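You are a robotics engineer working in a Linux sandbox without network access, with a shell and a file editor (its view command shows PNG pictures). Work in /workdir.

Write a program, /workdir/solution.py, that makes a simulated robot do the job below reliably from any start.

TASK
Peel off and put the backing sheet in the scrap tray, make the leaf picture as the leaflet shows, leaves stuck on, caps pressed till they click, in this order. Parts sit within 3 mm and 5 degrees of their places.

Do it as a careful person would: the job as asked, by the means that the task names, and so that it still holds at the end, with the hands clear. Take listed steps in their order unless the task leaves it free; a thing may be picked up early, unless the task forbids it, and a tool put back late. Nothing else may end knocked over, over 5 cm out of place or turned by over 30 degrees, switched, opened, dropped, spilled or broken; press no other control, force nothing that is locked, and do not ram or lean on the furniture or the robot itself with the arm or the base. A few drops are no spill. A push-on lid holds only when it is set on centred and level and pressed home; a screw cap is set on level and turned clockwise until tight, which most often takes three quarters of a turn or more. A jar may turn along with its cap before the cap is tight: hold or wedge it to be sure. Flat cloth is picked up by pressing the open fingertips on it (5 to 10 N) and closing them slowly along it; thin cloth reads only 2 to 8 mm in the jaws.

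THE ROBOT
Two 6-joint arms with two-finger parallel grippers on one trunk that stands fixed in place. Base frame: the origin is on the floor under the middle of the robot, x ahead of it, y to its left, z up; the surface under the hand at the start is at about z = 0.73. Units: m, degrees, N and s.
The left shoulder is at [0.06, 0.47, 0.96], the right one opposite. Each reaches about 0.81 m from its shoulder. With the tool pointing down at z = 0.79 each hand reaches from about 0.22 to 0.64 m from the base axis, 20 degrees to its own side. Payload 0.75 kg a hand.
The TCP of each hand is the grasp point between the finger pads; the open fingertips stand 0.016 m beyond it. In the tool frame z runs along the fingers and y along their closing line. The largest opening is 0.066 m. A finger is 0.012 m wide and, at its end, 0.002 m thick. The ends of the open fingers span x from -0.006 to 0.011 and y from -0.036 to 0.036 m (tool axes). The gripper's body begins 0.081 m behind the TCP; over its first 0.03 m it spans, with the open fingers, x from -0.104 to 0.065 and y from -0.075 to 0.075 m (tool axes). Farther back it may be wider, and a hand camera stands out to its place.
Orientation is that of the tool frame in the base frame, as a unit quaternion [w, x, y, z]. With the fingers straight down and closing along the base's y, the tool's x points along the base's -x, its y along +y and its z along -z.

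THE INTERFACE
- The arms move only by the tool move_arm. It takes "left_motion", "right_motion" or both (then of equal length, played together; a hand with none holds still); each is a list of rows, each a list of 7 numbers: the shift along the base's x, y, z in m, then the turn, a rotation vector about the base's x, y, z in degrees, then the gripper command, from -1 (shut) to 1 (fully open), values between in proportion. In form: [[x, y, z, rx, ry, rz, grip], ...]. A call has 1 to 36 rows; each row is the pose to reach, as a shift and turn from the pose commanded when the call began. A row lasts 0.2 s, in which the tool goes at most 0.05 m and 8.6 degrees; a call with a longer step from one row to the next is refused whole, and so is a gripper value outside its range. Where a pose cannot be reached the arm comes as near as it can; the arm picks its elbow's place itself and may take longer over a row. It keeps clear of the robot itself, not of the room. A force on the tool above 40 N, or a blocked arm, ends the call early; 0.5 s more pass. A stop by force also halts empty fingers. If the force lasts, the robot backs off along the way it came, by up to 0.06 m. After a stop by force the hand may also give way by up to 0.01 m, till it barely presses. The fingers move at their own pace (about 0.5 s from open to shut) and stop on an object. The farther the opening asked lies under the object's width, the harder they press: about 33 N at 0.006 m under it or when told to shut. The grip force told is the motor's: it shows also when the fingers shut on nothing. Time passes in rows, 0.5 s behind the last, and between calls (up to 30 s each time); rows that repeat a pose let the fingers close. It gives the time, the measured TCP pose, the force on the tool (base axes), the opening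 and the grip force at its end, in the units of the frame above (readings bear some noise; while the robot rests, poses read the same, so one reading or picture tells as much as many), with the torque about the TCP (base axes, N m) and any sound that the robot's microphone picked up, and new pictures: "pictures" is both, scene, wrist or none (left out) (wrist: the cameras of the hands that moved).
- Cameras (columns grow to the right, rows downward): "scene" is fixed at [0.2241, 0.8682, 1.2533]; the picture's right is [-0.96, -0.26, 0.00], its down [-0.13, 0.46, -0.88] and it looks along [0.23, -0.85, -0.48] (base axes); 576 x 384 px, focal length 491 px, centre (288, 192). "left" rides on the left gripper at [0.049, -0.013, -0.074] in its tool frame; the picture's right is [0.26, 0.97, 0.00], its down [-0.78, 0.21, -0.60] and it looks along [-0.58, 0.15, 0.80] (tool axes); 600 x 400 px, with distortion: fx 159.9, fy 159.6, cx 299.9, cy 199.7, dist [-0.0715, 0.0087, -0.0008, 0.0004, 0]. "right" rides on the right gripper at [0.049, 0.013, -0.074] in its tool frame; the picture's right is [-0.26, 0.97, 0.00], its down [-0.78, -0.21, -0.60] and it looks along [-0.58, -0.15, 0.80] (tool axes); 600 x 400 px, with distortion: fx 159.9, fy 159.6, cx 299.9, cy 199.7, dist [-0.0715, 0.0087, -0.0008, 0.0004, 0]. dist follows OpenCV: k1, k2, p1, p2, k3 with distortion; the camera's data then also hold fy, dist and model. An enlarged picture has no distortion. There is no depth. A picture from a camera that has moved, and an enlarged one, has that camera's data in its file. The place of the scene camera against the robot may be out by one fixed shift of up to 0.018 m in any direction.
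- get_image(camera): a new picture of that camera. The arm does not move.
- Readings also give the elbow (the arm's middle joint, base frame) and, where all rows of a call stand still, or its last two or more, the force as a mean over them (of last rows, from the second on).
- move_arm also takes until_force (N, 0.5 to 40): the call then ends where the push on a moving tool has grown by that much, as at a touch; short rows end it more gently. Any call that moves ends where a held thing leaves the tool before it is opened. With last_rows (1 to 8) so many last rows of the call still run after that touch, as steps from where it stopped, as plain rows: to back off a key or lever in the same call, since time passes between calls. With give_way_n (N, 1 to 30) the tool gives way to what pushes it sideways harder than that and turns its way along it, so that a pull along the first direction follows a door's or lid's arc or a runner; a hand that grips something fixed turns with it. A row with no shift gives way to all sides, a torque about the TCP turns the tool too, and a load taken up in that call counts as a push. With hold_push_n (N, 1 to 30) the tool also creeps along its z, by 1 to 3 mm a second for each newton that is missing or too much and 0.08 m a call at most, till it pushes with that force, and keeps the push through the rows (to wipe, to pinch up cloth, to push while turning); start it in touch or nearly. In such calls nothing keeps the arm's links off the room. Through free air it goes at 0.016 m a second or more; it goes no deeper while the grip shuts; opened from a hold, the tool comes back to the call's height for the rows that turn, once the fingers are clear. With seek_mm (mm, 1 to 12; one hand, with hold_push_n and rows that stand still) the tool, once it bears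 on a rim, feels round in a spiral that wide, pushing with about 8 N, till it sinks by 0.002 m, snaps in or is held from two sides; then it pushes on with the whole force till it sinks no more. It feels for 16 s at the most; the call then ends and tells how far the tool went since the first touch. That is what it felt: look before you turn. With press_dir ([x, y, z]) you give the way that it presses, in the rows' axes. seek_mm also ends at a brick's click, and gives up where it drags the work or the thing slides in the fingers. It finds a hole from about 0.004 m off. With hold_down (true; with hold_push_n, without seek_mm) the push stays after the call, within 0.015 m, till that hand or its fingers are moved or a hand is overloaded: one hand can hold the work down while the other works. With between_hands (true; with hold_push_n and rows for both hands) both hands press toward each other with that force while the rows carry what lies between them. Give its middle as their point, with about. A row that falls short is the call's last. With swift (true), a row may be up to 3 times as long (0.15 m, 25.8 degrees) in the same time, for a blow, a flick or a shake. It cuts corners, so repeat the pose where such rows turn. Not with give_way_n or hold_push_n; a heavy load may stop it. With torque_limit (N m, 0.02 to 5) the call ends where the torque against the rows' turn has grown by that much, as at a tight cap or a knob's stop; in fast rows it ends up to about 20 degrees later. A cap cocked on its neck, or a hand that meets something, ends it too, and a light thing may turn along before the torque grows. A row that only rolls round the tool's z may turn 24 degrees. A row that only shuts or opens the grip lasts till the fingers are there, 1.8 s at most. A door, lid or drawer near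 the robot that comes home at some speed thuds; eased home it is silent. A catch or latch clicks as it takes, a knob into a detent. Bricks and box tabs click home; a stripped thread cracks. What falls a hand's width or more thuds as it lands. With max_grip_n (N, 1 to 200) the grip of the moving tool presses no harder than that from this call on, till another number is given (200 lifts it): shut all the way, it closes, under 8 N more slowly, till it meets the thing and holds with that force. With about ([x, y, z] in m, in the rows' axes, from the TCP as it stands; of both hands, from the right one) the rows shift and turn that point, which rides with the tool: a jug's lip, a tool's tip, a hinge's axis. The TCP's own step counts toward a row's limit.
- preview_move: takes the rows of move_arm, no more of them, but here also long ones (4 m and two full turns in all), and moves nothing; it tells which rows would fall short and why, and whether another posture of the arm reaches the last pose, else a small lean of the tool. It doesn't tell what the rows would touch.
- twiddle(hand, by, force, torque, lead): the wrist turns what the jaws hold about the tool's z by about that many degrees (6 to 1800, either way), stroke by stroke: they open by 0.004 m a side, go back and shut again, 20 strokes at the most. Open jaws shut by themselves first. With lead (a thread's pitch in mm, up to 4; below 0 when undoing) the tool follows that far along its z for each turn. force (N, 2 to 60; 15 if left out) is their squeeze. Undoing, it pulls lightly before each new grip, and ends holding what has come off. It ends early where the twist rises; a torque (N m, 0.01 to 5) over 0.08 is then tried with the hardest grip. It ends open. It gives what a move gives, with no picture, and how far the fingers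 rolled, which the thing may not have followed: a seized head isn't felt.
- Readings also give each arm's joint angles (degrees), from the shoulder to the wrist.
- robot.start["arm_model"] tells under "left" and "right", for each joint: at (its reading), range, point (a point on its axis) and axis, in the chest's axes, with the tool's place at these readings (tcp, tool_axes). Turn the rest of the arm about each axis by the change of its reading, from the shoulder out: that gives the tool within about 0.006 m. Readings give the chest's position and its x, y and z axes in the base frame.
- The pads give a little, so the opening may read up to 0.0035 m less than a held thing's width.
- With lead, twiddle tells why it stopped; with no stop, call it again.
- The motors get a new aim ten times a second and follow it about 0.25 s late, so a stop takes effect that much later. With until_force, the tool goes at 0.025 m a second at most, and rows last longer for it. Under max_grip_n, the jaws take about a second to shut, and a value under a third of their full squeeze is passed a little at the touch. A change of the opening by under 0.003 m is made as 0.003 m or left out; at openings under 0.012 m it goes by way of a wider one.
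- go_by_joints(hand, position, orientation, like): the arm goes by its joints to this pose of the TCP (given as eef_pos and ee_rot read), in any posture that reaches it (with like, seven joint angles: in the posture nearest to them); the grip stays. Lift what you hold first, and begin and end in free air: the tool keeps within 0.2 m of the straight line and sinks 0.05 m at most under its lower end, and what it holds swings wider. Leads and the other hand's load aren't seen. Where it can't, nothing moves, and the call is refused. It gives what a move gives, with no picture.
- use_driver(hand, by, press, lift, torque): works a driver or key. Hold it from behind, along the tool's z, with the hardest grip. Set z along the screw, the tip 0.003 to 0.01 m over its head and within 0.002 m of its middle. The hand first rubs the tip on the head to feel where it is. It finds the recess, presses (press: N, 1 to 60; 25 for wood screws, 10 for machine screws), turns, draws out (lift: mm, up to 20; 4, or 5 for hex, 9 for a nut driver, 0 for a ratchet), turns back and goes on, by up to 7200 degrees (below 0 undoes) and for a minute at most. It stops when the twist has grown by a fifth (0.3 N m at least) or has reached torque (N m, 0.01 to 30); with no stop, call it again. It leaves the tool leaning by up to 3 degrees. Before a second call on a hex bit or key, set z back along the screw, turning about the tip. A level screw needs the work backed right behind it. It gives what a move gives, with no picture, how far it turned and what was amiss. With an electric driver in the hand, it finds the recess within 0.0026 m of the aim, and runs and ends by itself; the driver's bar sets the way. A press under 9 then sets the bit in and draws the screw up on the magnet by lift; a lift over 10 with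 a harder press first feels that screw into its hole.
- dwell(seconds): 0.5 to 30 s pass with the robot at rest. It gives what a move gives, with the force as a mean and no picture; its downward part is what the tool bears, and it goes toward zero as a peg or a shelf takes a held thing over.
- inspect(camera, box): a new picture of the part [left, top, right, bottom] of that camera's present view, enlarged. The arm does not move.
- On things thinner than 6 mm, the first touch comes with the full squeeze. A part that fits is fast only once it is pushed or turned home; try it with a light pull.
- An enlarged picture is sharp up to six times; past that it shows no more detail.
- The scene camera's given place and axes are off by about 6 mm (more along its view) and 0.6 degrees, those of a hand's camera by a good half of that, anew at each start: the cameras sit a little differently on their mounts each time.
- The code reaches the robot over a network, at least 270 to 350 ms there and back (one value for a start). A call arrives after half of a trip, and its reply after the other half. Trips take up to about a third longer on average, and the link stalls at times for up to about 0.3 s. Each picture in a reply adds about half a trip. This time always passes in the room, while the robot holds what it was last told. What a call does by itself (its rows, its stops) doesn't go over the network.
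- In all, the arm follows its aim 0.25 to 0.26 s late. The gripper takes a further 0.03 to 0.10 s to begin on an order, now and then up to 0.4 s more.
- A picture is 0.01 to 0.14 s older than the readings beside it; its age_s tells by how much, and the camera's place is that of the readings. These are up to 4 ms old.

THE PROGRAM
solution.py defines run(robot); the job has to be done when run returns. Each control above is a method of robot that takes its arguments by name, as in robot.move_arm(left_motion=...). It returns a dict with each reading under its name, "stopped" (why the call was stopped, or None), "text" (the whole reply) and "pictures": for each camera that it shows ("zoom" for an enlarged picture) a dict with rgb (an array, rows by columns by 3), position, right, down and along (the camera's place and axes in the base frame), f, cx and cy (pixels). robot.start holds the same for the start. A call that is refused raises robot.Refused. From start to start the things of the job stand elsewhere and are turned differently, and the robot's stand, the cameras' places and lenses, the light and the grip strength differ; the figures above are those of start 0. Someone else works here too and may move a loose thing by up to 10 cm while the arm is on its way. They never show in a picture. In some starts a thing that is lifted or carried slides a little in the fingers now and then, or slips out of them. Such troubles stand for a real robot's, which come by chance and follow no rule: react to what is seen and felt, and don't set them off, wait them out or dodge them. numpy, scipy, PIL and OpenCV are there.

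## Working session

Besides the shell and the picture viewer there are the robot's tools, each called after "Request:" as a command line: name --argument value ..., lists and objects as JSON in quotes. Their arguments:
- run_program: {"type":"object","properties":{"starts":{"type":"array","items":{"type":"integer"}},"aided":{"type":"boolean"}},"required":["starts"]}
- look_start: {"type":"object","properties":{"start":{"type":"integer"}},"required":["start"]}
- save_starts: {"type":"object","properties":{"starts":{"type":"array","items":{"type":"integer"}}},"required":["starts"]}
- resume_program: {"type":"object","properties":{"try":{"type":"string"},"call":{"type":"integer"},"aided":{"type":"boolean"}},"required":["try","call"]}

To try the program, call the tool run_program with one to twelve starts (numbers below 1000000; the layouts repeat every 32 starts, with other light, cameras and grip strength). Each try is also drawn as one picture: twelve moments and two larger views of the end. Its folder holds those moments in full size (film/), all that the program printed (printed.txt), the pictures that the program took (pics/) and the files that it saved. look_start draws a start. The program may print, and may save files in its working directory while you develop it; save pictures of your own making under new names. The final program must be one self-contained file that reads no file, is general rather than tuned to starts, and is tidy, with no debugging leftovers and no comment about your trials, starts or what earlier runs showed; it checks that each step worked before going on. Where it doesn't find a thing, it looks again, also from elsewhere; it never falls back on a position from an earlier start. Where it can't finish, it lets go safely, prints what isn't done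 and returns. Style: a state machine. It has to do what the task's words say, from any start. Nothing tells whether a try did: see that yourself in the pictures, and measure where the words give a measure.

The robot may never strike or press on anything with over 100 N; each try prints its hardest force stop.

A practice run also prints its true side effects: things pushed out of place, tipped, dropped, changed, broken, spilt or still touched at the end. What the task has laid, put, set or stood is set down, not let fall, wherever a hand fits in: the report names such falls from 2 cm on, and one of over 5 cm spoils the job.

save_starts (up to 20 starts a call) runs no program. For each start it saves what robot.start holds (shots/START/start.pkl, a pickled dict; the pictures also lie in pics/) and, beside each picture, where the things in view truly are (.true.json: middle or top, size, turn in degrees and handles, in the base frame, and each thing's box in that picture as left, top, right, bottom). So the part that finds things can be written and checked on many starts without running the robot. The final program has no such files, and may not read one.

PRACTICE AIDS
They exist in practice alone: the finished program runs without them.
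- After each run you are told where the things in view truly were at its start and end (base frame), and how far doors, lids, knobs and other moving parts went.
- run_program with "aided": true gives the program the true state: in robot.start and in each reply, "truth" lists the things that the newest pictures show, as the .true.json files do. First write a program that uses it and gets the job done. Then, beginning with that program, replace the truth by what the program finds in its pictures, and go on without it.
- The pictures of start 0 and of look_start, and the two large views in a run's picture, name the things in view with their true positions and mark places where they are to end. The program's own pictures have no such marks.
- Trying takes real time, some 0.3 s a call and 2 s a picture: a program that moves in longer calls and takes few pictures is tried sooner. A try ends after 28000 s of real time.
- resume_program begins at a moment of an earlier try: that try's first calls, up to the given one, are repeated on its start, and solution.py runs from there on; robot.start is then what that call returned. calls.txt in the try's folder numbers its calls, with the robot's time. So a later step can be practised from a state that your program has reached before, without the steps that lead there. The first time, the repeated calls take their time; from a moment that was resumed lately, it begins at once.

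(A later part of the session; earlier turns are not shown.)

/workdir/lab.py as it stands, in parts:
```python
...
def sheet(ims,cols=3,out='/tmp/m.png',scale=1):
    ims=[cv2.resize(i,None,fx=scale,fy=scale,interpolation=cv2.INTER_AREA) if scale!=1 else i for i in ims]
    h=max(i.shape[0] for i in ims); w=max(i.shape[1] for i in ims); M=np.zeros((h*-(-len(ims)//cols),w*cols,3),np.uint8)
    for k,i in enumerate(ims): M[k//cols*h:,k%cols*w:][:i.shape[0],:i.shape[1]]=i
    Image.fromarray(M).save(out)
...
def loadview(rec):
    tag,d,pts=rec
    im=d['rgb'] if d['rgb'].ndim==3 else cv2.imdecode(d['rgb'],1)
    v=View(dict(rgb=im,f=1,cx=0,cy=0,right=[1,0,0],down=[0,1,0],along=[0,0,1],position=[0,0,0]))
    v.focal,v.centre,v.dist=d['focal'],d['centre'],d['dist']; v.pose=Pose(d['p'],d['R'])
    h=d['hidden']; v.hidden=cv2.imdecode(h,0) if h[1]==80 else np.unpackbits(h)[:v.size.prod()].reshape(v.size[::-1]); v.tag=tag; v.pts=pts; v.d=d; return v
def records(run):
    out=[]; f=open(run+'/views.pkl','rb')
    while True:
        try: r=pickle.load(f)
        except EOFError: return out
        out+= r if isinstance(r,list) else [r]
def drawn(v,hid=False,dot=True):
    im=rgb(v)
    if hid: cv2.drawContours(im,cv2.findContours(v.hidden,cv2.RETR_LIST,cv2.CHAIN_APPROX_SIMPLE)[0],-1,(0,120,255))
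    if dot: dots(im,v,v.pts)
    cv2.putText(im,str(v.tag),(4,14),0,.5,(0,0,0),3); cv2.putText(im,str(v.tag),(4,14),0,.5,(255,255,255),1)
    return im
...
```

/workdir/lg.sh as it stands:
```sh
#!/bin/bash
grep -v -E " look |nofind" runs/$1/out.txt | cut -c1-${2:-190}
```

```bash
cd /workdir; for s in 4 12 10 25; do echo "=== $s"; ./lg.sh 038_start$s 150 | grep -v -E "press 12|picked|placed|BACK_OFF|^LAY_LEAF|find .* leaf|REACH_FOR.* leaf .* cost 0" | awk '/no hand/{n++} n<2' ; done
```

```text
=== 4
SURVEY c0 tNone 
    calib 0.98 0
    find scrap tray 0.77/100 [  -1. -245.   19.] y0 l0 0.6s
    find frame 0.83/164 [  0. 251.   7.] y2 l0 0.4s
    find cap 0.80/50 [-249.  -36.   -5.] y3 l0 1.0s
    find cap 0.69/51 [-247. -106.   -3.] y-169 l90 1.0s
    find cap 0.86/53 [-220. -241.    4.] y3 l0 3.3s
    calib 0.94 7
    find cap 0.88/52 [-140.  379.   -3.] y3 l0 2.1s
PEEL c37 t65.0 
  REACH_FOR c37 t65.0 backing sheet right cost 0.72 tilt -0>-0 head -48>-48 to [-0.  0.  6.] y0 l0
    find scrap tray 0.99/118 [  -1. -245.   19.] y-0 l0 0.1s
    find backing sheet 0.85/132 [  -1. -247.    6.] y-0 l0 0.3s
  REACH_FOR c64 t112.6 pin left cost 0.00 tilt 0>0 head -43>-43 to [-116.  110.   21.] y-40 l0
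  SLID [ 1.4 -0.4  0.   0.   0.   0. ] foil[478  99 751]/0/0
LAY_FRAME c264 t401.4 
  REACH_FOR c264 t401.4 frame left cost 0.07 tilt 6>6 head -1>-3 to [-31.  27.  14.] y0 l0
!! Setback: the frame isn't where it was
LAY_FRAME c269 t412.9 
    find frame 0.92/280 [-47. 267.   2.] y1 l0 0.3s
  REACH_FOR c273 t417.9 frame left cost 12.02 tilt 0>0 head -2>-4 to [-30.  25.  14.] y-1 l0
!! Setback: no hand can take the frame where it should go
LAY_FRAME c274 t421.0 
  REACH_FOR c274 t421.0 frame left cost 12.02 tilt 0>0 head -2>-4 to [-30.  25.  14.] y-1 l0
=== 12
SURVEY c0 tNone 
    calib 0.97 0
    find scrap tray 0.79/125 [  -1. -245.   19.] y0 l0 0.5s
    find frame 0.76/285 [  0. 251.   7.] y2 l0 0.5s
    find cap 0.74/53 [-243. -312.   -1.] y-6 l40 1.8s
    find cap 0.68/48 [-190. -272.    5.] y-2 l0 3.1s
    calib 0.91 7
    find cap 0.79/43 [-250.  175.   -4.] y-2 l0 1.1s
    find cap 0.91/50 [-166.  326.    5.] y-2 l0 1.8s
PEEL c38 t64.5 
  REACH_FOR c38 t64.5 backing sheet right cost 0.43 tilt -0>-0 head -43>-43 to [0. 0. 6.] y0 l0
    find scrap tray 0.95/133 [  -1. -245.   19.] y-0 l0 0.1s
    find backing sheet 0.85/130 [  -4. -247.    6.] y0 l0 0.2s
  REACH_FOR c67 t112.4 pin left cost 0.00 tilt 0>0 head -38>-38 to [-125.  121.   21.] y-40 l0
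  SLID [0.2 0.8 0.  0.  0.  0.1] foil[419 112 751]/0/0
LAY_FRAME c272 t396.2 
  REACH_FOR c272 t396.2 frame left cost 0.03 tilt 0>0 head 4>2 to [-40.  38.  14.] y0 l0
    find frame 0.86/263 [ -1. 250.   7.] y2 l0 0.1s
    sink 6 [-0.2  0.3 17.8  0.4  0.2  0.2] [-0.6  1.1  0.4  0.5  0.4  0. ]
PRESS_CAP c332 t469.6 
  REACH_FOR c332 t469.6 cap right cost 11.13 tilt -18>24 head 6>-40 to [-138. -231.    5.] y-50 l2
!! Setback: no hand can take the cap where it should go
PRESS_CAP c333 t473.9 
  REACH_FOR c333 t473.9 cap right cost 11.13 tilt -18>24 head 6>-40 to [-138. -231.    5.] y-50 l2
=== 10
SURVEY c0 tNone 
    calib 0.96 0
    find scrap tray 0.62/76 [   1. -246.   19.] y-0 l0 0.3s
    find frame 0.42/141 [-17. -12.  14.] y-0 l0 0.3s
    find cap 0.76/53 [-159. -229.    3.] y3 l0 2.8s
    find cap 0.83/50 [-218. -319.    4.] y3 l0 1.9s
    calib 0.84 7
    find cap 0.77/52 [-249.   29.   -6.] y3 l0 1.6s
    find cap 0.83/52 [-157.  317.    3.] y3 l0 1.1s
PEEL c40 t63.7 
  REACH_FOR c40 t63.7 backing sheet right cost 1.29 tilt -0>-0 head -48>-48 to [0. 0. 6.] y0 l0
!! Setback: the right hand doesn't get where it should
PEEL c66 t100.0 
  REACH_FOR c66 t100.0 backing sheet right cost 1.30 tilt -0>-0 head -48>-48 to [0. 0. 6.] y0 l0
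    find scrap tray 0.93/123 [   0. -245.   19.] y-0 l0 0.1s
    find backing sheet 0.85/130 [  -2. -242.    6.] y0 l0 0.3s
  REACH_FOR c105 t151.2 red leaf left cost 13.06 tilt 42>42 head -72>-36 to [37. 41. 12.] y25 l0
!! Setback: no hand can take the red leaf where it should go
  REACH_FOR c106 t155.1 red leaf left cost 13.06 tilt 42>42 head -72>-36 to [37. 41. 12.] y25 l0
=== 25
SURVEY c0 tNone 
    calib 0.98 0
    find scrap tray 0.83/66 [   1. -242.   19.] y0 l0 0.4s
    find frame 0.46/108 [  4. 165.   7.] y3 l0 1.3s
    find cap 0.92/53 [-131. -330.    4.] y0 l0 2.3s
    find cap 0.87/51 [-205. -343.    4.] y0 l0 2.0s
    calib 0.97 9
    find cap 0.92/53 [-146.  262.    4.] y0 l0 1.8s
    find cap 0.92/53 [-200.  233.    4.] y0 l0 2.2s
PEEL c39 t69.0 
  REACH_FOR c39 t69.0 backing sheet right cost 0.27 tilt -0>-0 head -45>-45 to [0. 0. 6.] y0 l0
    find scrap tray 0.96/123 [  -0. -245.   19.] y-0 l0 0.2s
    find backing sheet 0.84/128 [  -2. -248.    5.] y-0 l0 0.2s
LAY_FRAME c244 t369.4 
  REACH_FOR c244 t369.4 frame left cost 13.47 tilt 42>42 head -88>-90 to [-1. -1. 14.] y-90 l0
!! Setback: no hand can take the frame where it should go
LAY_FRAME c245 t372.6 
  REACH_FOR c245 t372.6 frame left cost 13.47 tilt 42>42 head -88>-90 to [-1. -1. 14.] y-90 l0
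```

```bash
cd /workdir && sed -n '/LAY_FRAME c264/,/c274/p' runs/038_start4/out.txt | cut -c1-220; python - <<'P'
from lab import *
ims=[]
for s,ids in ((10,(1,2)),(25,(1,2))):
    R=records('runs/038_start%d'%s); ims+=[drawn(loadview(R[i])) for i in ids[:1]]
R=records('runs/038_start4'); ims+=[drawn(loadview(r)) for r in R[-4:]]
sheet(ims)
P
```

```text
LAY_FRAME c264 t401.4 
  REACH_FOR c264 t401.4 frame left cost 0.07 tilt 6>6 head -1>-3 to [-31.  27.  14.] y0 l0
      look 86 l [  4.2  -6.4 -10.6  -1.1  -0.   -0.1] a0.28 pan0.80/55 fra0.19/473 red0.39/94 
      nofind frame  0.1s
!! Setback: the frame isn't where it was
  BACK_OFF c268 t409.4 
LAY_FRAME c269 t412.9 
      look 88 l [-0.2  3.6  4.   1.  -0.5 -0.9] a0.59 mat0.45/27 pan0.85/149 red0.47/116 gre0.61/43 ora0.55/74 pur0.32/67 
    find frame 0.92/280 [-47. 267.   2.] y1 l0 0.3s
  REACH_FOR c273 t417.9 frame left cost 12.02 tilt 0>0 head -2>-4 to [-30.  25.  14.] y-1 l0
!! Setback: no hand can take the frame where it should go
  BACK_OFF c273 t417.9 
LAY_FRAME c274 t421.0 
```

View /tmp/m.png

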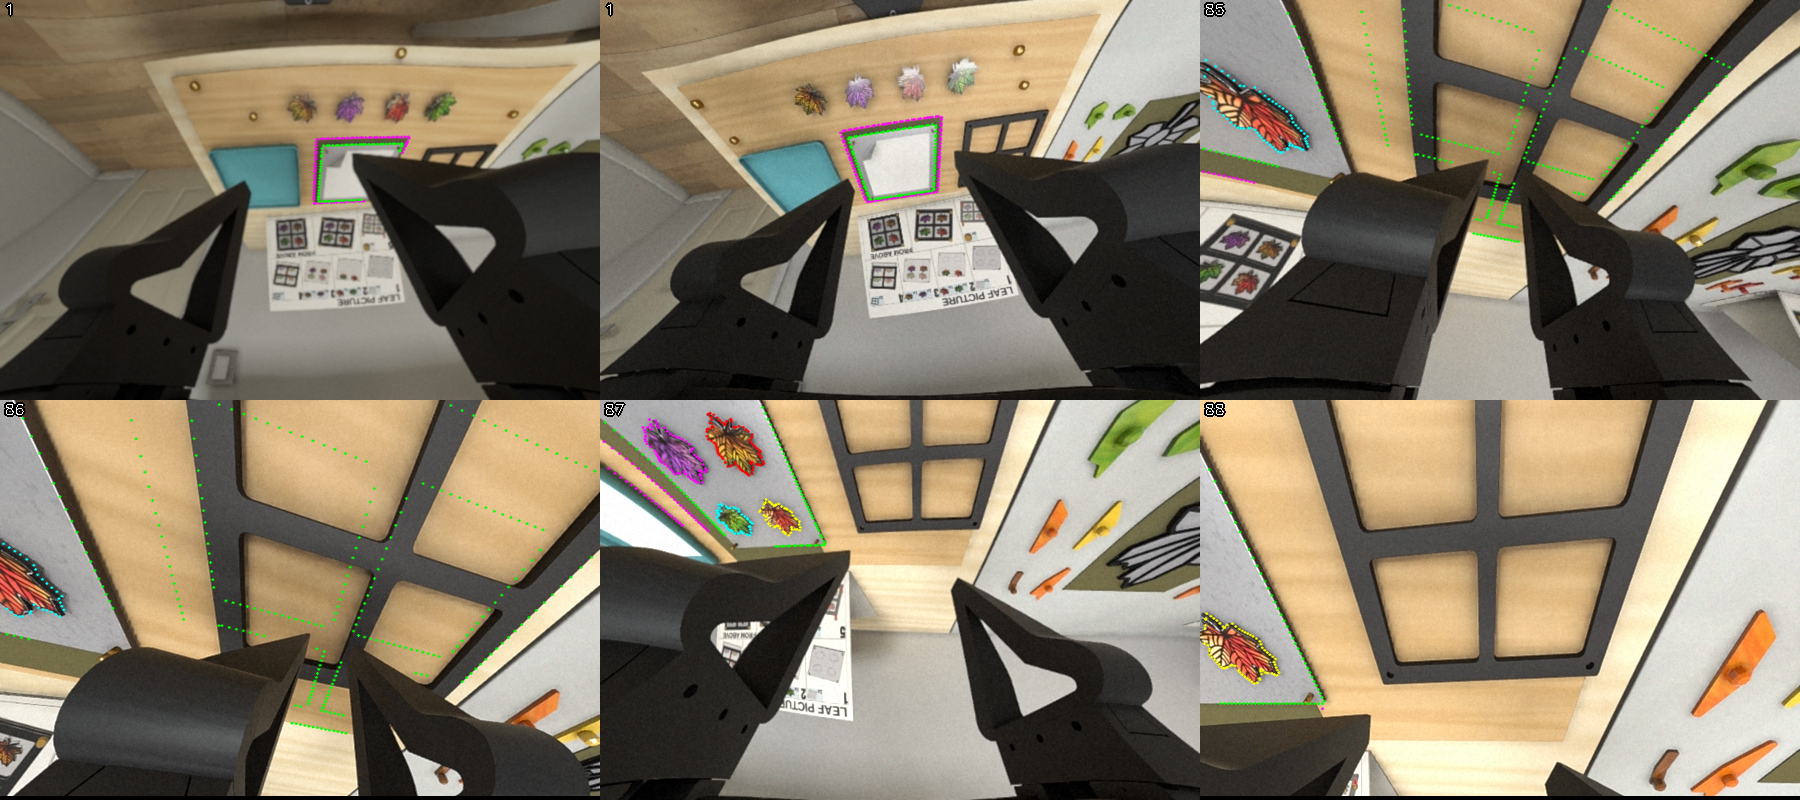

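```bash
cd /workdir && ./lg.sh 038_start1 170 | grep -v -E "press 12|BACK_OFF|^LAY_LEAF" | sed -n '22,200p'
```

```text
    find red leaf 0.75/95 [-170.   45.   13.] y-12 l0 0.4s
    picked gap 0.0563 [-1.1  0.  -0.4  0.2 -0.3  0.2]
    placed red leaf 0.05 [-0.1 -0.1  0.3]
    placed red leaf 0.06 [ 0.1 -0.2  0.3]
  REACH_FOR c142 t219.6 green leaf left cost 0.48 tilt 24>24 head 15>-27 to [ 2. -7. 12.] y-26 l0
    find green leaf 0.74/102 [-170.  135.   13.] y15 l0 0.5s
    picked gap 0.0444 [-0.4 -0.5 -0.5  0.1 -0.1 -0.5]
!! Setback: the green leaf has shifted in the fingers
    find green leaf 0.65/97 [-164.  136.   13.] y33 l0 1.3s
  REACH_FOR c173 t268.6 green leaf left cost 0.35 tilt 30>30 head 33>-27 to [ 2. -7. 12.] y-26 l0
    find green leaf 0.66/99 [-165.  136.   13.] y33 l0 0.3s
    picked gap 0.0521 [-0.5 -0.  -0.1  0.1 -0.8  0.5]
   REPLY 190 296.0 ['stopped in row 4 (left hand): the held thing left the tool; the commanded pose is now the measured one']
!! Setback: the left arm was stopped: stopped in row 4 (left hand): the held thing left the tool; the commanded pose is now the measured one
    find green leaf 0.63/95 [-142.  160.    5.] y143 l0 1.2s
  REACH_FOR c195 t304.4 green leaf left cost 0.09 tilt 0>0 head 8>-76 to [-138.  198.    5.] y58 l0
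!! Setback: the green leaf isn't where it was
    find green leaf 0.65/103 [-133.  216.    5.] y147 l0 1.3s
  REACH_FOR c202 t319.9 green leaf left cost 0.09 tilt 0>0 head 13>-76 to [-162.  198.    5.] y58 l0
    find green leaf 0.66/106 [-133.  216.    5.] y147 l0 0.4s
    picked gap 0.0516 [ 0.7  0.3  0.3 -0.3  0.2 -0.2]
    find green leaf 0.62/104 [-162.  198.    5.] y58 l0 0.2s
  REACH_FOR c234 t365.9 green leaf left cost 0.40 tilt 30>30 head 58>-26 to [ 2. -7. 12.] y-26 l0
    find green leaf 0.71/100 [-162.  198.    5.] y58 l0 0.3s
    picked gap 0.052 [ 0.6 -0.3 -0.1  0.1 -0.3  0.2]
!! Setback: the left hand doesn't get where it should
    find green leaf 0.67/99 [-163.  198.    5.] y58 l0 1.3s
  REACH_FOR c284 t442.6 green leaf left cost 0.40 tilt 30>30 head 58>-27 to [ 2. -8. 12.] y-26 l0
    find green leaf 0.71/99 [-163.  199.    5.] y59 l0 0.3s
    picked gap 0.0522 [-0.5 -0.5 -0.  -0.1 -0.3  0.5]
   REPLY 301 470.5 ['stopped in row 4 (left hand): the held thing left the tool; the commanded pose is now the measured one']
!! Setback: the left arm was stopped: stopped in row 4 (left hand): the held thing left the tool; the commanded pose is now the measured one
    find green leaf 0.72/99 [-135.  237.    5.] y-110 l0 1.1s
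  REACH_FOR c306 t479.9 green leaf left cost 0.17 tilt 0>0 head -65>84 to [-186.  198.    5.] y38 l0
    find green leaf 0.65/108 [-135.  237.    5.] y-110 l0 0.4s
    picked gap 0.0516 [ 1.5  0.6 -0.3  0.3  0.5 -0.4]
    find green leaf 0.69/107 [-185.  198.    5.] y38 l0 0.3s
  REACH_FOR c343 t531.7 green leaf left cost 0.40 tilt 30>30 head 38>-26 to [ 2. -8. 12.] y-26 l0
    find green leaf 0.75/98 [-185.  198.    5.] y38 l0 0.2s
    picked gap 0.0522 [-0.9  0.1  1.3 -0.4 -0.4  0.1]
    placed green leaf 0.32 [-0.9 -0.2 -0.5]
    placed green leaf 0.26 [-0.8 -0.1 -0.5]
  REACH_FOR c393 t601.0 orange leaf left cost 0.48 tilt 30>30 head -48>42 to [-162.  198.    5.] y98 l0
    find orange leaf 0.72/100 [-169. -136.   13.] y8 l0 0.3s
    picked gap 0.0543 [ 1.3 -1.3  1.   0.5 -0.4  0. ]
    find orange leaf 0.73/100 [-162.  198.    5.] y98 l0 0.3s
  REACH_FOR c431 t653.1 orange leaf left cost 0.07 tilt 0>0 head -26>-86 to [-78.  76.  12.] y39 l0
    find orange leaf 0.69/106 [-163.  198.    5.] y98 l0 0.3s
    picked gap 0.052 [ 1.3  0.2 -0.2 -0.2  0.6  0.1]
!! Setback: the orange leaf has shifted in the fingers
    find orange leaf 0.69/102 [-166.  203.    5.] y61 l0 1.2s
  REACH_FOR c461 t701.5 orange leaf left cost 0.04 tilt 0>0 head -7>-30 to [-78.  76.  12.] y39 l0
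    find orange leaf 0.73/109 [-166.  203.    5.] y61 l0 0.2s
    picked gap 0.0543 [ 0.8  0.5 -0.6 -0.1  0.3 -0.5]
    placed orange leaf 0.14 [0.2 0.4 0.2]
    placed orange leaf 0.12 [0.2 0.3 0.2]
  REACH_FOR c510 t768.7 purple leaf left cost 0.14 tilt 12>12 head -40>-57 to [-79.  -6.  12.] y-36 l0
    find purple leaf 0.77/95 [-169.  -45.   13.] y-20 l0 0.3s
    picked gap 0.0447 [ 0.3  0.4  0.3 -0.2  0.2 -0. ]
    placed purple leaf 0.13 [-0.2  0.3  0.4]
    placed purple leaf 0.23 [-0.4  0.5  0.3]
LAY_FRAME c554 t829.3 
  REACH_FOR c554 t829.3 frame left cost 0.12 tilt 12>12 head 4>0 to [-37.  34.  14.] y-1 l0
    find frame 0.81/269 [  0. 250.   7.] y2 l0 0.1s
    picked gap 0.011 [ 0.1  0.   0.6 -0.   0.1  0. ]
!! Setback: the left hand doesn't get where it should
LAY_FRAME c599 t891.9 
    find frame 0.90/362 [ -0. 248.   6.] y2 l0 0.3s
  REACH_FOR c603 t896.8 frame left cost 0.75 tilt -0>0 head 94>-90 to [-38.  33.  14.] y-91 l0
    find frame 0.87/213 [ -0. 248.   6.] y2 l0 0.1s
    picked gap 0.011 [-0.4  0.  -0.5  0.  -0.3  0. ]
    sink 12 [ 0.2  0.2 17.5 -0.   0.2  0. ] [ 0.7 -0.2  6.6 -0.3 -0.1 -0.1]
PRESS_CAP c675 t988.7 
  REACH_FOR c675 t988.7 cap left cost 0.04 tilt -6>-6 head -30>-50 to [-119.  118.   20.] y-51 l0
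    find cap 0.67/51 [-228.  324.    5.] y-2 l0 0.3s
    picked gap 0.0136 [-0.3  0.   0.2  0.  -0.1 -0.1]
!! Setback: the left hand doesn't get where it should
PRESS_CAP c727 t1059.0 
  REACH_FOR c727 t1059.0 cap right cost 0.04 tilt 6>6 head 30>50 to [-123.  -48.   20.] y49 l0
    find cap 0.89/53 [-125. -317.    5.] y-2 l0 0.4s
    picked gap 0.0138 [ 0.7 -0.  -0.5 -0.   0.5 -0. ]
    sink 5 [ 0.1  0.4  9.7  0.1 -0.   0.1] [ 1.3  1.3  8.3  0.5 -0.4 -0.2]
    sink 5 [-0.2 -0.2  9.6  0.7 -0.8 -0.1] [ 1.2  2.3  8.1  1.4 -1.2 -0. ]
    sink 6 [-0.  -0.   9.1 -0.3  0.2 -0.1] [ 0.   0.2  2.7 -0.4  0.2 -0.1]
   REPLY 811 1162.3 ['heard: snap']
     press 18 [-1.5 -1.  -0.1 -0.2  0.   0.4] [-5.8, -6.6, 23.4]
PRESS_CAP c816 t1167.5 
  REACH_FOR c816 t1167.5 cap left cost 0.13 tilt -6>-6 head 50>40 to [-118.  119.   20.] y39 l0
    find cap 0.78/51 [-228.  -59.    5.] y-2 l0 0.4s
    picked gap 0.0138 [ 0.3 -0.   1.7  0.   0.3 -0.1]
!! Setback: the left hand doesn't get where it should
PRESS_CAP c878 t1252.7 
  REACH_FOR c878 t1252.7 cap left cost 0.19 tilt -12>-12 head -90>-80 to [-117.  119.   20.] y-81 l0
    find cap 0.79/50 [-213.  373.   -4.] y-2 l0 0.4s
    picked gap 0.014 [-0.8 -0.   0.4 -0.1  0.3  0.2]
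    sink 11 [ 0.4 -0.1  9.7  0.6 -0.1 -0.1] [ 0.   0.6  1.1  0.8  0.1 -0.1]
   REPLY 924 1314.8 ['heard: snap']
     press 18 [-0.7  1.1 -0.2 -0.4 -0.  -0.1] [3.6, -4.3, 7.6]
PRESS_CAP c929 t1320.2 
    find cap 0.64/49 [-228.  -58.    5.] y-2 l0 0.8s
  REACH_FOR c934 t1327.3 cap left cost 0.40 tilt -30>-30 head 70>90 to [ 48. 114.  20.] y88 l0
    find cap 0.83/48 [-228.  -58.    4.] y-2 l0 0.4s
    picked gap 0.014 [-1.9  0.  -0.4 -0.2 -0.4  0.3]
    sink 8 [-0.2  0.2  9.5  0.2 -0.3  0.4] [ 0.3  0.1  2.  -0.  -0.9  0.5]
   REPLY 978 1389.6 ['heard: snap']
     press 18 [ 0.4  0.4  0.  -0.1 -0.1  0.1] [-2.0, 0.9, 21.9]
PRESS_CAP c983 t1394.9 
    find cap 0.65/49 [-230.  324.    5.] y-2 l0 0.9s
  REACH_FOR c989 t1406.8 frame left cost 0.12 tilt 12>12 head -0>2 to [-60. 160.  14.] y-0 l0
  SLID [-1.   0.9  0.   0.   0.   0.1] foil[449 182 750]/0/0
  REACH_FOR c1018 t1448.0 cap left cost 0.30 tilt -24>-24 head 60>92 to [22. 78. 20.] y90 l0
    find cap 0.84/48 [-229.  324.    4.] y-2 l0 0.4s
    picked gap 0.0136 [-0.3 -0.  -0.3  0.   0.  -0.1]
    sink 10 [-0.1  0.2  9.3 -0.1 -1.2  0.1] [ 0.3 -0.5  2.9 -0.6 -0.6  0.6]
   REPLY 1065 1510.4 ['heard: snap']
     press 18 [ 0.8 -0.5  1.2 -0.1  0.   0.3] [5.6, -2.9, 20.7]
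PRESS_CAP c1070 t1515.8 
CENTRE_PANEL c1070 t1515.8 
   REPLY 1072 1522.2 ['left hand out of reach, approached as far as the arm can: row 1 (row 1: joint 2 at its end (1 is at the shoulder); short by 0.008 m and 2.0 degrees
!! Setback: the left arm was stopped: out of reach
CENTRE_PANEL c1073 t1523.7 
  REACH_FOR c1077 t1530.2 frame left cost 0.50 tilt 24>24 head -88>-88 to [-0.  0. 14.] y-90 l0
  SLID [-4.3 -4.9  0.   0.   0.  -0.9] foil[506  18 751]/-1/0
CENTRE_PANEL c1101 t1567.2 
  REACH_FOR c1105 t1573.8 frame left cost 0.52 tilt 24>24 head -89>-88 to [-0.  0. 14.] y-90 l0
  SLID [3.7 4.8 0.  0.  0.  0.7] foil[514  27 751]/0/0
CENTRE_PANEL c1128 t1606.0 
  REACH_FOR c1132 t1612.5 frame left cost 0.51 tilt 24>24 head -88>-88 to [-0.  0. 14.] y-90 l0
!! Setback: the frame isn't under the fingers
CENTRE_PANEL c1141 t1628.5 
CHECK c1145 t1634.7 
    placed red leaf 0.09 [0.2 0.1 0.4]
    placed green leaf 0.26 [-0.8  0.  -0.4]
    placed orange leaf 0.16 [0.3 0.3 0.2]
    placed purple leaf 0.24 [-0.2  0.7  0.3]
    placed frame 0.11 [-0.3  0.1  0. ]
!! The leaf picture is finished.
END t 1640.0 calls 1146 real 806 cpu 108
```

```bash
cd /workdir; wc -l src/*; cat build.sh; cat src/a_geom.py src/b_vision.py
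```

```text
  171 src/a_geom.py
  256 src/b_vision.py
   52 src/c_grip.py
  363 src/d_parts.py
  229 src/e_hand.py
  177 src/f_scene.py
  153 src/g_plan.py
  281 src/h_worker.py
  226 src/i_job.py
 1908 total
#!/bin/bash
cd /workdir; python - "$@" <<'P'
import sys,glob
parts=[open(f).read().strip('\n') for f in sorted(glob.glob('src/[a-y]_*.py'))+sys.argv[1:]]
open('solution.py','w').write('\n\n\n'.join(parts)+'\n')
P
python -m py_compile solution.py
"""Makes the leaf picture: backing sheet to the tray, four leaves, the frame and four corner caps.

The hand cameras do all the seeing. Models of the parts are fitted to the edges in their pictures, together
with the errors of the arm that carries the camera, in a frame that is tied to the mat on the work board."""

from collections import Counter, namedtuple
from enum import Enum, auto
from functools import partial
from itertools import permutations, product

import cv2
import numpy as np
from scipy.ndimage import gaussian_filter, gaussian_filter1d, maximum_filter, uniform_filter
from scipy.spatial.transform import Rotation

MM = 0.001
DEG = np.pi / 180
AHEAD, LEFT, UP = np.eye(3)


class Setback(Exception):
    """A step didn't work."""


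# ---------------------------------------------------------------- geometry

def turn(vector):
    """Rotation matrices of rotation vectors (radians)."""
    return Rotation.from_rotvec(np.reshape(vector, (-1, 3))).as_matrix().reshape(*np.shape(vector), 3)


def turn_of(matrix):
    return Rotation.from_matrix(matrix).as_rotvec()


def times(amounts, vector):
    return np.asarray(amounts, float)[..., None] * vector


def turned(matrix, vector):
    return np.einsum("...ij,...j->...i", matrix, vector)


def length(v):
    return np.linalg.norm(v, axis=-1)


def unit(v):
    return times(1 / np.maximum(length(v), 1e-12), v)


def wrap(angle, period=2 * np.pi):
    return (angle + period / 2) % period - period / 2


def bearing(v):
    return np.arctan2(v[..., 1], v[..., 0])


def along(angle):
    return times(np.cos(angle), AHEAD) + times(np.sin(angle), LEFT)


def lattice(xs, ys, z=0.0):
    return np.stack(np.broadcast_arrays(np.reshape(xs, (-1, 1)), ys, z), -1)


def lowest(costs):
    """The index of the least value in an array."""
    return np.unravel_index(np.argmin(costs), np.shape(costs))


class Pose:
    """A place and an orientation, or an array of them; a @ b composes, pose(points) transforms."""

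    def __init__(self, p=(0, 0, 0), R=np.eye(3)):
        self.shape = np.broadcast_shapes(np.shape(p)[:-1], np.shape(R)[:-2])
        self.p = np.broadcast_to(np.asarray(p, float), (*self.shape, 3)).copy()
        self.R = np.broadcast_to(R, (*self.shape, 3, 3)).copy()

    @staticmethod
    def flat(point, yaw=0.0):
        return Pose(point, turn(times(yaw, UP)))

    def __getitem__(self, index):
        index = index if isinstance(index, tuple) else (index,)
        return Pose(self.p[(*index, slice(None))], self.R[(*index, slice(None), slice(None))])

    def __matmul__(self, other):
        return Pose(self(other.p), self.R @ other.R)

    def __call__(self, points):
        return turned(self.R, points) + self.p

    def __sub__(self, other):
        """The shift and turn, in outer axes, that bring other here."""
        return np.r_[self.p - other.p, turn_of(self.R @ other.R.T)]

    def listed(self):
        return Pose(self.p.reshape(-1, 3), self.R.reshape(-1, 3, 3))

    def inverse(self):
        return Pose(-self.R.T @ self.p, self.R.T)

    def moved(self, twist):
        return Pose(self.p + twist[:3], turn(twist[3:]) @ self.R)

    def shifted(self, shift):
        return Pose(self.p + shift, self.R)

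    def raised(self, height):
        return self.shifted(times(height, UP))

    def levelled(self, z):
        return Pose.flat(np.r_[self.p[:2], z], self.yaw)

    @property
    def yaw(self):
        return bearing(self.R[..., 0])

    @property
    def lean(self):
        """Angle between the z axis and the vertical."""
        return np.arccos(np.clip(self.R[..., 2, 2], -1, 1))


# ---------------------------------------------------------------- the arm

SHOULDER = {"left": np.array([0.06, 0.47, 0.96]), "right": np.array([0.06, -0.47, 0.96])}
UPPER_ARM = np.array([0.06, 0.0, 0.3])
FOREARM = 0.3
HAND_LENGTH = 0.1998
POINTING_DOWN = np.diag([-1.0, 1.0, -1.0])


def tool_axes(heading, tilt=0.0):
    """Fingers down, closing line level, then leaning by tilt toward heading."""
    return turn(times(heading, UP)) @ turn(times(tilt, -LEFT)) @ POINTING_DOWN


def heading_of(tool):
    return bearing(np.cross(tool.R[..., 1], UP))


def tilt_of(tool):
    return np.arctan2((tool.R[..., 2] * along(heading_of(tool))).sum(-1), -tool.R[..., 2, 2])


def joints_of(side, tool):
    """Waist, shoulder, elbow and the three wrist angles that give a tool pose."""
    wrist = tool.p - HAND_LENGTH * tool.R[..., 2] - SHOULDER[side]
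    upper = length(UPPER_ARM)
    span = np.clip(length(wrist), 0.05, upper + FOREARM - 1e-7)
    line = np.arctan2(length(wrist[..., :2]), wrist[..., 2])
    at_shoulder = np.arccos((upper ** 2 + span ** 2 - FOREARM ** 2) / (2 * upper * span))
    forearm = line + np.arccos((FOREARM ** 2 + span ** 2 - upper ** 2) / (2 * FOREARM * span))
    shoulder = line - at_shoulder - np.arctan2(UPPER_ARM[0], UPPER_ARM[2])
    m = turn(times(forearm, -LEFT)) @ turn(times(bearing(wrist), -UP)) @ tool.R
    return np.stack([bearing(wrist), shoulder, forearm - shoulder, bearing(m[..., 2]),
                     np.arccos(np.clip(m[..., 2, 2], -1, 1)), np.arctan2(m[..., 2, 1], -m[..., 2, 0])], -1)


def chain_of(side, joints):
    """Tool pose at these joint angles, and the twist of the tool (rows) per radian of each joint (columns)."""
    links = (0 * UP, UPPER_ARM, FOREARM * UP, 0 * UP, 0 * UP, HAND_LENGTH * UP)
    point, axes, hinges = SHOULDER[side], np.eye(3), []
    for angle, axis, link in zip(np.moveaxis(joints, -1, 0), (UP, LEFT, LEFT, UP, LEFT, UP), links):
        axes = axes @ turn(times(angle, axis))
        hinges.append((point, axes @ axis))
        point = point + axes @ link
    return Pose(point, axes), np.stack([np.concatenate([np.cross(a, point - p), a], -1) for p, a in hinges], -1)
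# ---------------------------------------------------------------- pictures

def disc(radius):
    return cv2.getStructuringElement(cv2.MORPH_ELLIPSE, (2 * radius + 1,) * 2)


class View:
    """One picture with its lens; pose is the camera's (x right, y down, z along).

    Colours have a fourth channel, blue against red, which shadows leave alone."""

    def __init__(self, picture):
        rgb = picture["rgb"].astype(np.float32)
        self.colour = np.dstack([rgb, np.minimum(150 * (rgb[..., 2] + 6) / (rgb[..., 0] + 6), 255)])
        self.focal = np.array([picture["f"], picture.get("fy", picture["f"])], float)
        self.centre = np.array([picture["cx"], picture["cy"]], float) - 0.5
        self.dist = np.array(picture.get("dist", np.zeros(5)), float)
        self.size = np.array(rgb.shape[1::-1])
        u, _, v = np.linalg.svd(np.array([picture["right"], picture["down"], picture["along"]]).T)
        self.pose = self.told = Pose(picture["position"], u @ v)
        self.hidden = np.zeros(rgb.shape[:2], np.uint8)

    def project(self, points):
        local = (points - self.pose.p) @ self.pose.R
        z = np.maximum(local[..., 2], np.maximum(length(local[..., :2]) / 3.2, 1e-6))
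        x, y = local[..., 0] / z, local[..., 1] / z
        k1, k2, p1, p2, k3 = self.dist
        r2 = x * x + y * y
        k = 1 + r2 * (k1 + r2 * (k2 + r2 * k3))
        return np.stack([x * k + 2 * p1 * x * y + p2 * (r2 + 2 * x * x),
                         y * k + 2 * p2 * x * y + p1 * (r2 + 2 * y * y)], -1) * self.focal + self.centre

    def shows(self, pixels, margin=3):
        inside = np.all((pixels >= margin) & (pixels <= self.size - 1 - margin), axis=-1)
        at = np.clip(pixels, 0, self.size - 1).astype(int)
        return inside & (self.hidden[at[..., 1], at[..., 0]] == 0)

    def sample(self, pixels, speck=0):
        """Colours at a grid of pixels, with light specks up to this many pixels wide taken out."""
        brush = disc(min(int(speck / 2), 15))
        at = pixels.astype(np.float32)
        return cv2.remap(cv2.morphologyEx(self.colour, cv2.MORPH_OPEN, brush), at[..., 0], at[..., 1],
                         cv2.INTER_LINEAR, borderMode=cv2.BORDER_REPLICATE)

    def from_above(self, centre, half, cell):
        """A level square of points round the centre, their colours, and which of them are in sight."""
        run = np.arange(-half, half, cell)
        points = centre + lattice(run, run)
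        pixels = self.project(points)
        return points, self.sample(pixels), self.shows(pixels)

    def hide(self, corners, margin=0.002):
        """Masks the convex body with these corners."""
        shares = np.linspace(0, 1, 7)[:, None, None, None]
        pixels = self.project(corners[:, None] * shares + corners * (1 - shares)).reshape(-1, 2)
        hull = cv2.convexHull(np.clip(pixels, -3000, 3000).astype(np.int32))
        cv2.fillConvexPoly(self.hidden, hull, 1)
        width = 2 * margin * self.focal[0] / max(length(corners - self.pose.p).mean(), 0.08)
        cv2.polylines(self.hidden, [hull], True, 1, max(1, int(width)))


class Edges:
    """Points on a body's edges, with their direction and outward side."""

    def __init__(self, points, tangents, outward):
        self.points = np.reshape(points, (-1, 3))
        self.tangents, self.outward = (np.broadcast_to(a, self.points.shape) for a in (tangents, outward))

    @staticmethod
    def joined(pieces):
        return Edges(*map(np.vstack, zip(*((e.points, e.tangents, e.outward) for e in pieces))))

    def __len__(self):
        return len(self.points)

    def __getitem__(self, keep):
        return Edges(self.points[keep], self.tangents[keep], self.outward[keep])

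    def placed(self, pose):
        return Edges(pose(self.points), self.tangents @ pose.R.T, self.outward @ pose.R.T)


class Body:
    """Something with a pose to be fitted; spread holds the twists (columns) of one standard deviation.

    It may ride on a base. Its colour, weighted by a row of contrast, grows outward across its edges.
    Light markings on it are up to speck wide."""

    half, speck = 0.1, 0.0
    contrast = np.array([[0.4, 0.4, 0.2, 0.0]])

    def __init__(self, pose=None, spread=np.zeros((6, 0)), outline=None):
        self.base, self.local, self.spread, self.outline = None, pose, spread, outline
        self.support, self.in_sight = 0.0, 0

    @property
    def pose(self):
        return self.base.pose @ self.local if self.base else self.local

    @pose.setter
    def pose(self, pose):
        self.local = self.base.pose.inverse() @ pose if self.base else pose

    @property
    def match(self):
        """The share of the edges in sight that the last fit found."""
        return self.support / max(self.in_sight, 12)

    def put(self, pose, spread, base=None):
        self.base = base
        self.pose, self.spread = pose, spread

    def loosen(self, spread):
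        axes, sizes, _ = np.linalg.svd(np.hstack([self.spread, spread]), full_matrices=False)
        self.spread = (axes * sizes)[:, sizes > 1e-7]

    def silhouette(self, eye):
        """Its edges as seen from the eye, both in its own frame."""
        return self.outline

    def covers(self, points, eye):
        """Which of the points it hides from the eye."""
        return np.zeros(len(points), bool)

    def edges_in(self, view, others=()):
        """The edges that show in the view, no more than one to a few pixels."""
        edges = self.silhouette(self.pose.inverse()(view.pose.p)).placed(self.pose)
        pixels = view.project(edges.points)
        large = self.half * view.focal[0] > 8 * length(self.pose.p - view.pose.p)
        apart = np.isin(np.arange(len(edges)), np.unique(pixels // 3 @ [1, 10000], return_index=True)[1])
        edges = edges[view.shows(pixels) & apart & large]
        for other in others:
            if other is not self and len(edges):
                edges = edges[~other.covers(edges.points, view.pose.p)]
        return edges


def spread_of(shift=0.0, angle=0.0):
    """Spread with independent shifts along and turns about the outer axes."""
    sigma = np.r_[np.broadcast_to(shift, 3), np.broadcast_to(angle, 3)]
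    return np.diag(sigma)[:, sigma > 0]


def lying(shift, yaw):
    return spread_of((shift, shift, 0), (0, 0, yaw))


def edge_candidates(view, pixels, normals, contrast, reach, speck):
    """The four best steps in colour along each normal: their offsets (pixels) and strengths (0 to 1)."""
    offsets = np.arange(-reach - 3, reach + 3.01, 0.5)
    line = pixels[:, None] + offsets[:, None] * normals[:, None]
    aside = 1.2 * np.c_[-normals[:, 1], normals[:, 0]][:, None]
    colours = sum(np.split(view.sample(np.vstack([line - aside, line, line + aside]), speck), 3)) / 3
    slope = 6 * gaussian_filter1d(colours, 1.8, axis=1, order=1)
    step = (slope @ contrast.T).max(-1)
    strength = (slope / (gaussian_filter1d(colours, 3.0, axis=1) + 12) @ contrast.T).max(-1)[:, 6:-6]
    before, here, after = step[:, 5:-7], step[:, 6:-6], step[:, 7:-5]
    peak = (here >= before) & (here > after) & (here > 4) & view.shows(line[:, 6:-6], 1)
    where = offsets[6:-6] + 0.25 * (before - after) / np.minimum(before - 2 * here + after, -1e-6)
    strength = np.where(peak & (strength > 0.08), strength, 0)
    best = np.argsort(-strength, axis=1)[:, :4]
    strength = np.take_along_axis(strength, best, 1)
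    return np.take_along_axis(where, best, 1), np.minimum(strength / np.maximum(0.3, 0.6 * strength[:, :1]), 1)


def fit_edges(views, bodies, carrier=None, screens=(), tries=16):
    """Moves the bodies, and the carrier of the cameras, till their edges lie on those in the views.

    Their poses and spreads are the prior and become the result; screens only hide. Returns the coordinates
    of the carrier's correction along its prior spread, and their covariance."""
    carrier = carrier or Body(Pose())
    everyone = [carrier] + sorted(bodies, key=lambda body: body.base is not None)
    priors = [body.local for body in everyone]
    mounts = [carrier.pose.inverse() @ view.pose for view in views]
    ends = np.cumsum([0] + [body.spread.shape[1] for body in everyone])
    slots = {body: slice(a, b) for body, a, b in zip(everyone, ends, ends[1:])}
    z, covariance = np.zeros(ends[-1]), np.eye(ends[-1])
    rng = np.random.default_rng(0)

    def measure(view, body, edges, narrowing):
        pixels = view.project(edges.points)
        per_metre = np.stack([view.project(edges.points + 1e-5 * e) - pixels for e in np.eye(3)], -1) / 1e-5
        normals = unit(turned(per_metre, edges.tangents))[:, ::-1] * [1, -1]
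        normals *= np.sign((normals * turned(per_metre, edges.outward)).sum(1) + 1e-12)[:, None]
        pull = np.einsum("ni,nij->nj", normals, per_metre)
        rows = np.zeros((len(edges), len(z)))
        for mover, sign in ((carrier, -1), (body, 1), (body.base, 1)):
            if mover in slots:
                rows[:, slots[mover]] = sign * np.c_[pull, np.cross(edges.points - mover.pose.p, pull)] @ mover.spread
        reach = np.clip(2.5 * narrowing * length(rows), 3, 70)
        where, strength = edge_candidates(view, pixels, normals, body.contrast, int(reach.max()),
                                          body.speck * np.median(length(pull)))
        grain = np.maximum(np.clip(view.focal[0] / 700, 0.7, 1.3), length(pull) * (0.0002 + body.speck / 10))
        owner = np.full(len(edges), everyone.index(body))
        return rows, where, strength * (np.abs(where) <= reach[:, None]), reach, grain, owner

    def descend(step):
        for share in (1 / 3, 1 / 4, 1 / 6, 1 / 9, 1 / 14, 1 / 24, 0, 0):
            scale = np.maximum(reach * share, grain)
            fits = strength / (1 + ((where - (rows @ step)[:, None]) / scale[:, None]) ** 2) ** 2
            weighted = rows.T * (fits.max(1) / scale ** 2 / 2)
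            information = weighted @ rows + np.eye(len(z))
            step = np.linalg.solve(information, weighted @ where[np.arange(len(rows)), fits.argmax(1)] - z)
        return fits.max(1).sum() - 0.5 * (z + step) @ (z + step), step, information, fits.max(1)

    for body in bodies:
        body.support, body.in_sight = 0.0, 0
    for narrowing in (1.0, 0.25, 0.0):
        seen = [(view, body, body.edges_in(view, [*bodies, *screens])) for view in views for body in bodies]
        found = [measure(view, body, edges, narrowing) for view, body, edges in seen if len(edges)]
        if not found:
            break
        rows, where, strength, reach, grain, owner = map(np.concatenate, zip(*found))
        starts = [0 * z] + [0.9 * rng.normal(size=len(z)) for _ in range(tries * (narrowing == 1))]
        _, step, information, fits = max(map(descend, starts), key=lambda result: result[0])
        z, covariance = z + step, np.linalg.inv(information)
        for index, (body, prior) in enumerate(zip(everyone, priors)):
            body.local = prior
            body.pose = body.pose.moved(body.spread @ z[slots[body]])
            body.support, body.in_sight = fits[owner == index].sum(), (owner == index).sum()
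        for view, mount in zip(views, mounts):
            view.pose = carrier.pose @ mount
    for body, slot in slots.items():
        body.spread = body.spread @ np.linalg.cholesky(covariance[slot, slot])
    return z[slots[carrier]], covariance[slots[carrier], slots[carrier]]


def peaks(scores, width, least, count):
    """Indices of the highest local maxima."""
    tops = np.argwhere((scores == maximum_filter(scores, width)) & (scores > least))
    return sorted(map(tuple, tops), key=lambda index: -scores[index])[:count]


def search(view, bodies, centre, half, count=3):
    """The likeliest poses, near the centre and on its level, of flat bodies that lie on top of each other."""
    cell, border = bodies[0].half / 28, 42
    points, colours, seen = view.from_above(centre, half + border * cell, cell)
    colours = gaussian_filter(colours, (0.8, 0.8, 0))
    yaws = np.arange(0, bodies[0].symmetry, 5 * DEG)
    size = len(points) - 2 * border
    scores = np.zeros((len(yaws), size, size), np.float32)
    for body in bodies:
        slopes = np.stack(np.gradient(colours, axis=(0, 1))) / (colours + 12) @ body.contrast.T
        steepness = np.hypot(*slopes) + 1e-6
        weight = np.minimum(steepness / 0.1, 1) * seen[..., None]
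        responses = [gaussian_filter(maximum_filter((weight * np.maximum(
            np.tensordot(along(way)[:2], slopes, 1) / steepness, 0) ** 6).max(-1), 2), 0.7)
            for way in np.arange(24) * 15 * DEG]
        outline = body.outline[::len(body.outline) // 120 + 1]
        for score, yaw in zip(scores, yaws):
            edges = outline.placed(Pose.flat(0 * UP, yaw))
            ways = np.round(bearing(edges.outward) / (15 * DEG)).astype(int) % 24
            for way, (i, j) in zip(ways, np.round(edges.points[:, :2] / cell).astype(int) + border):
                score += responses[way][i:i + size, j:j + size] / len(edges) / len(bodies)
    return [Pose.flat(points[i + border, j + border], wrap(yaws[k], bodies[0].symmetry))
            for k, i, j in peaks(scores, (5, 15, 15), 0.2, count)]
```

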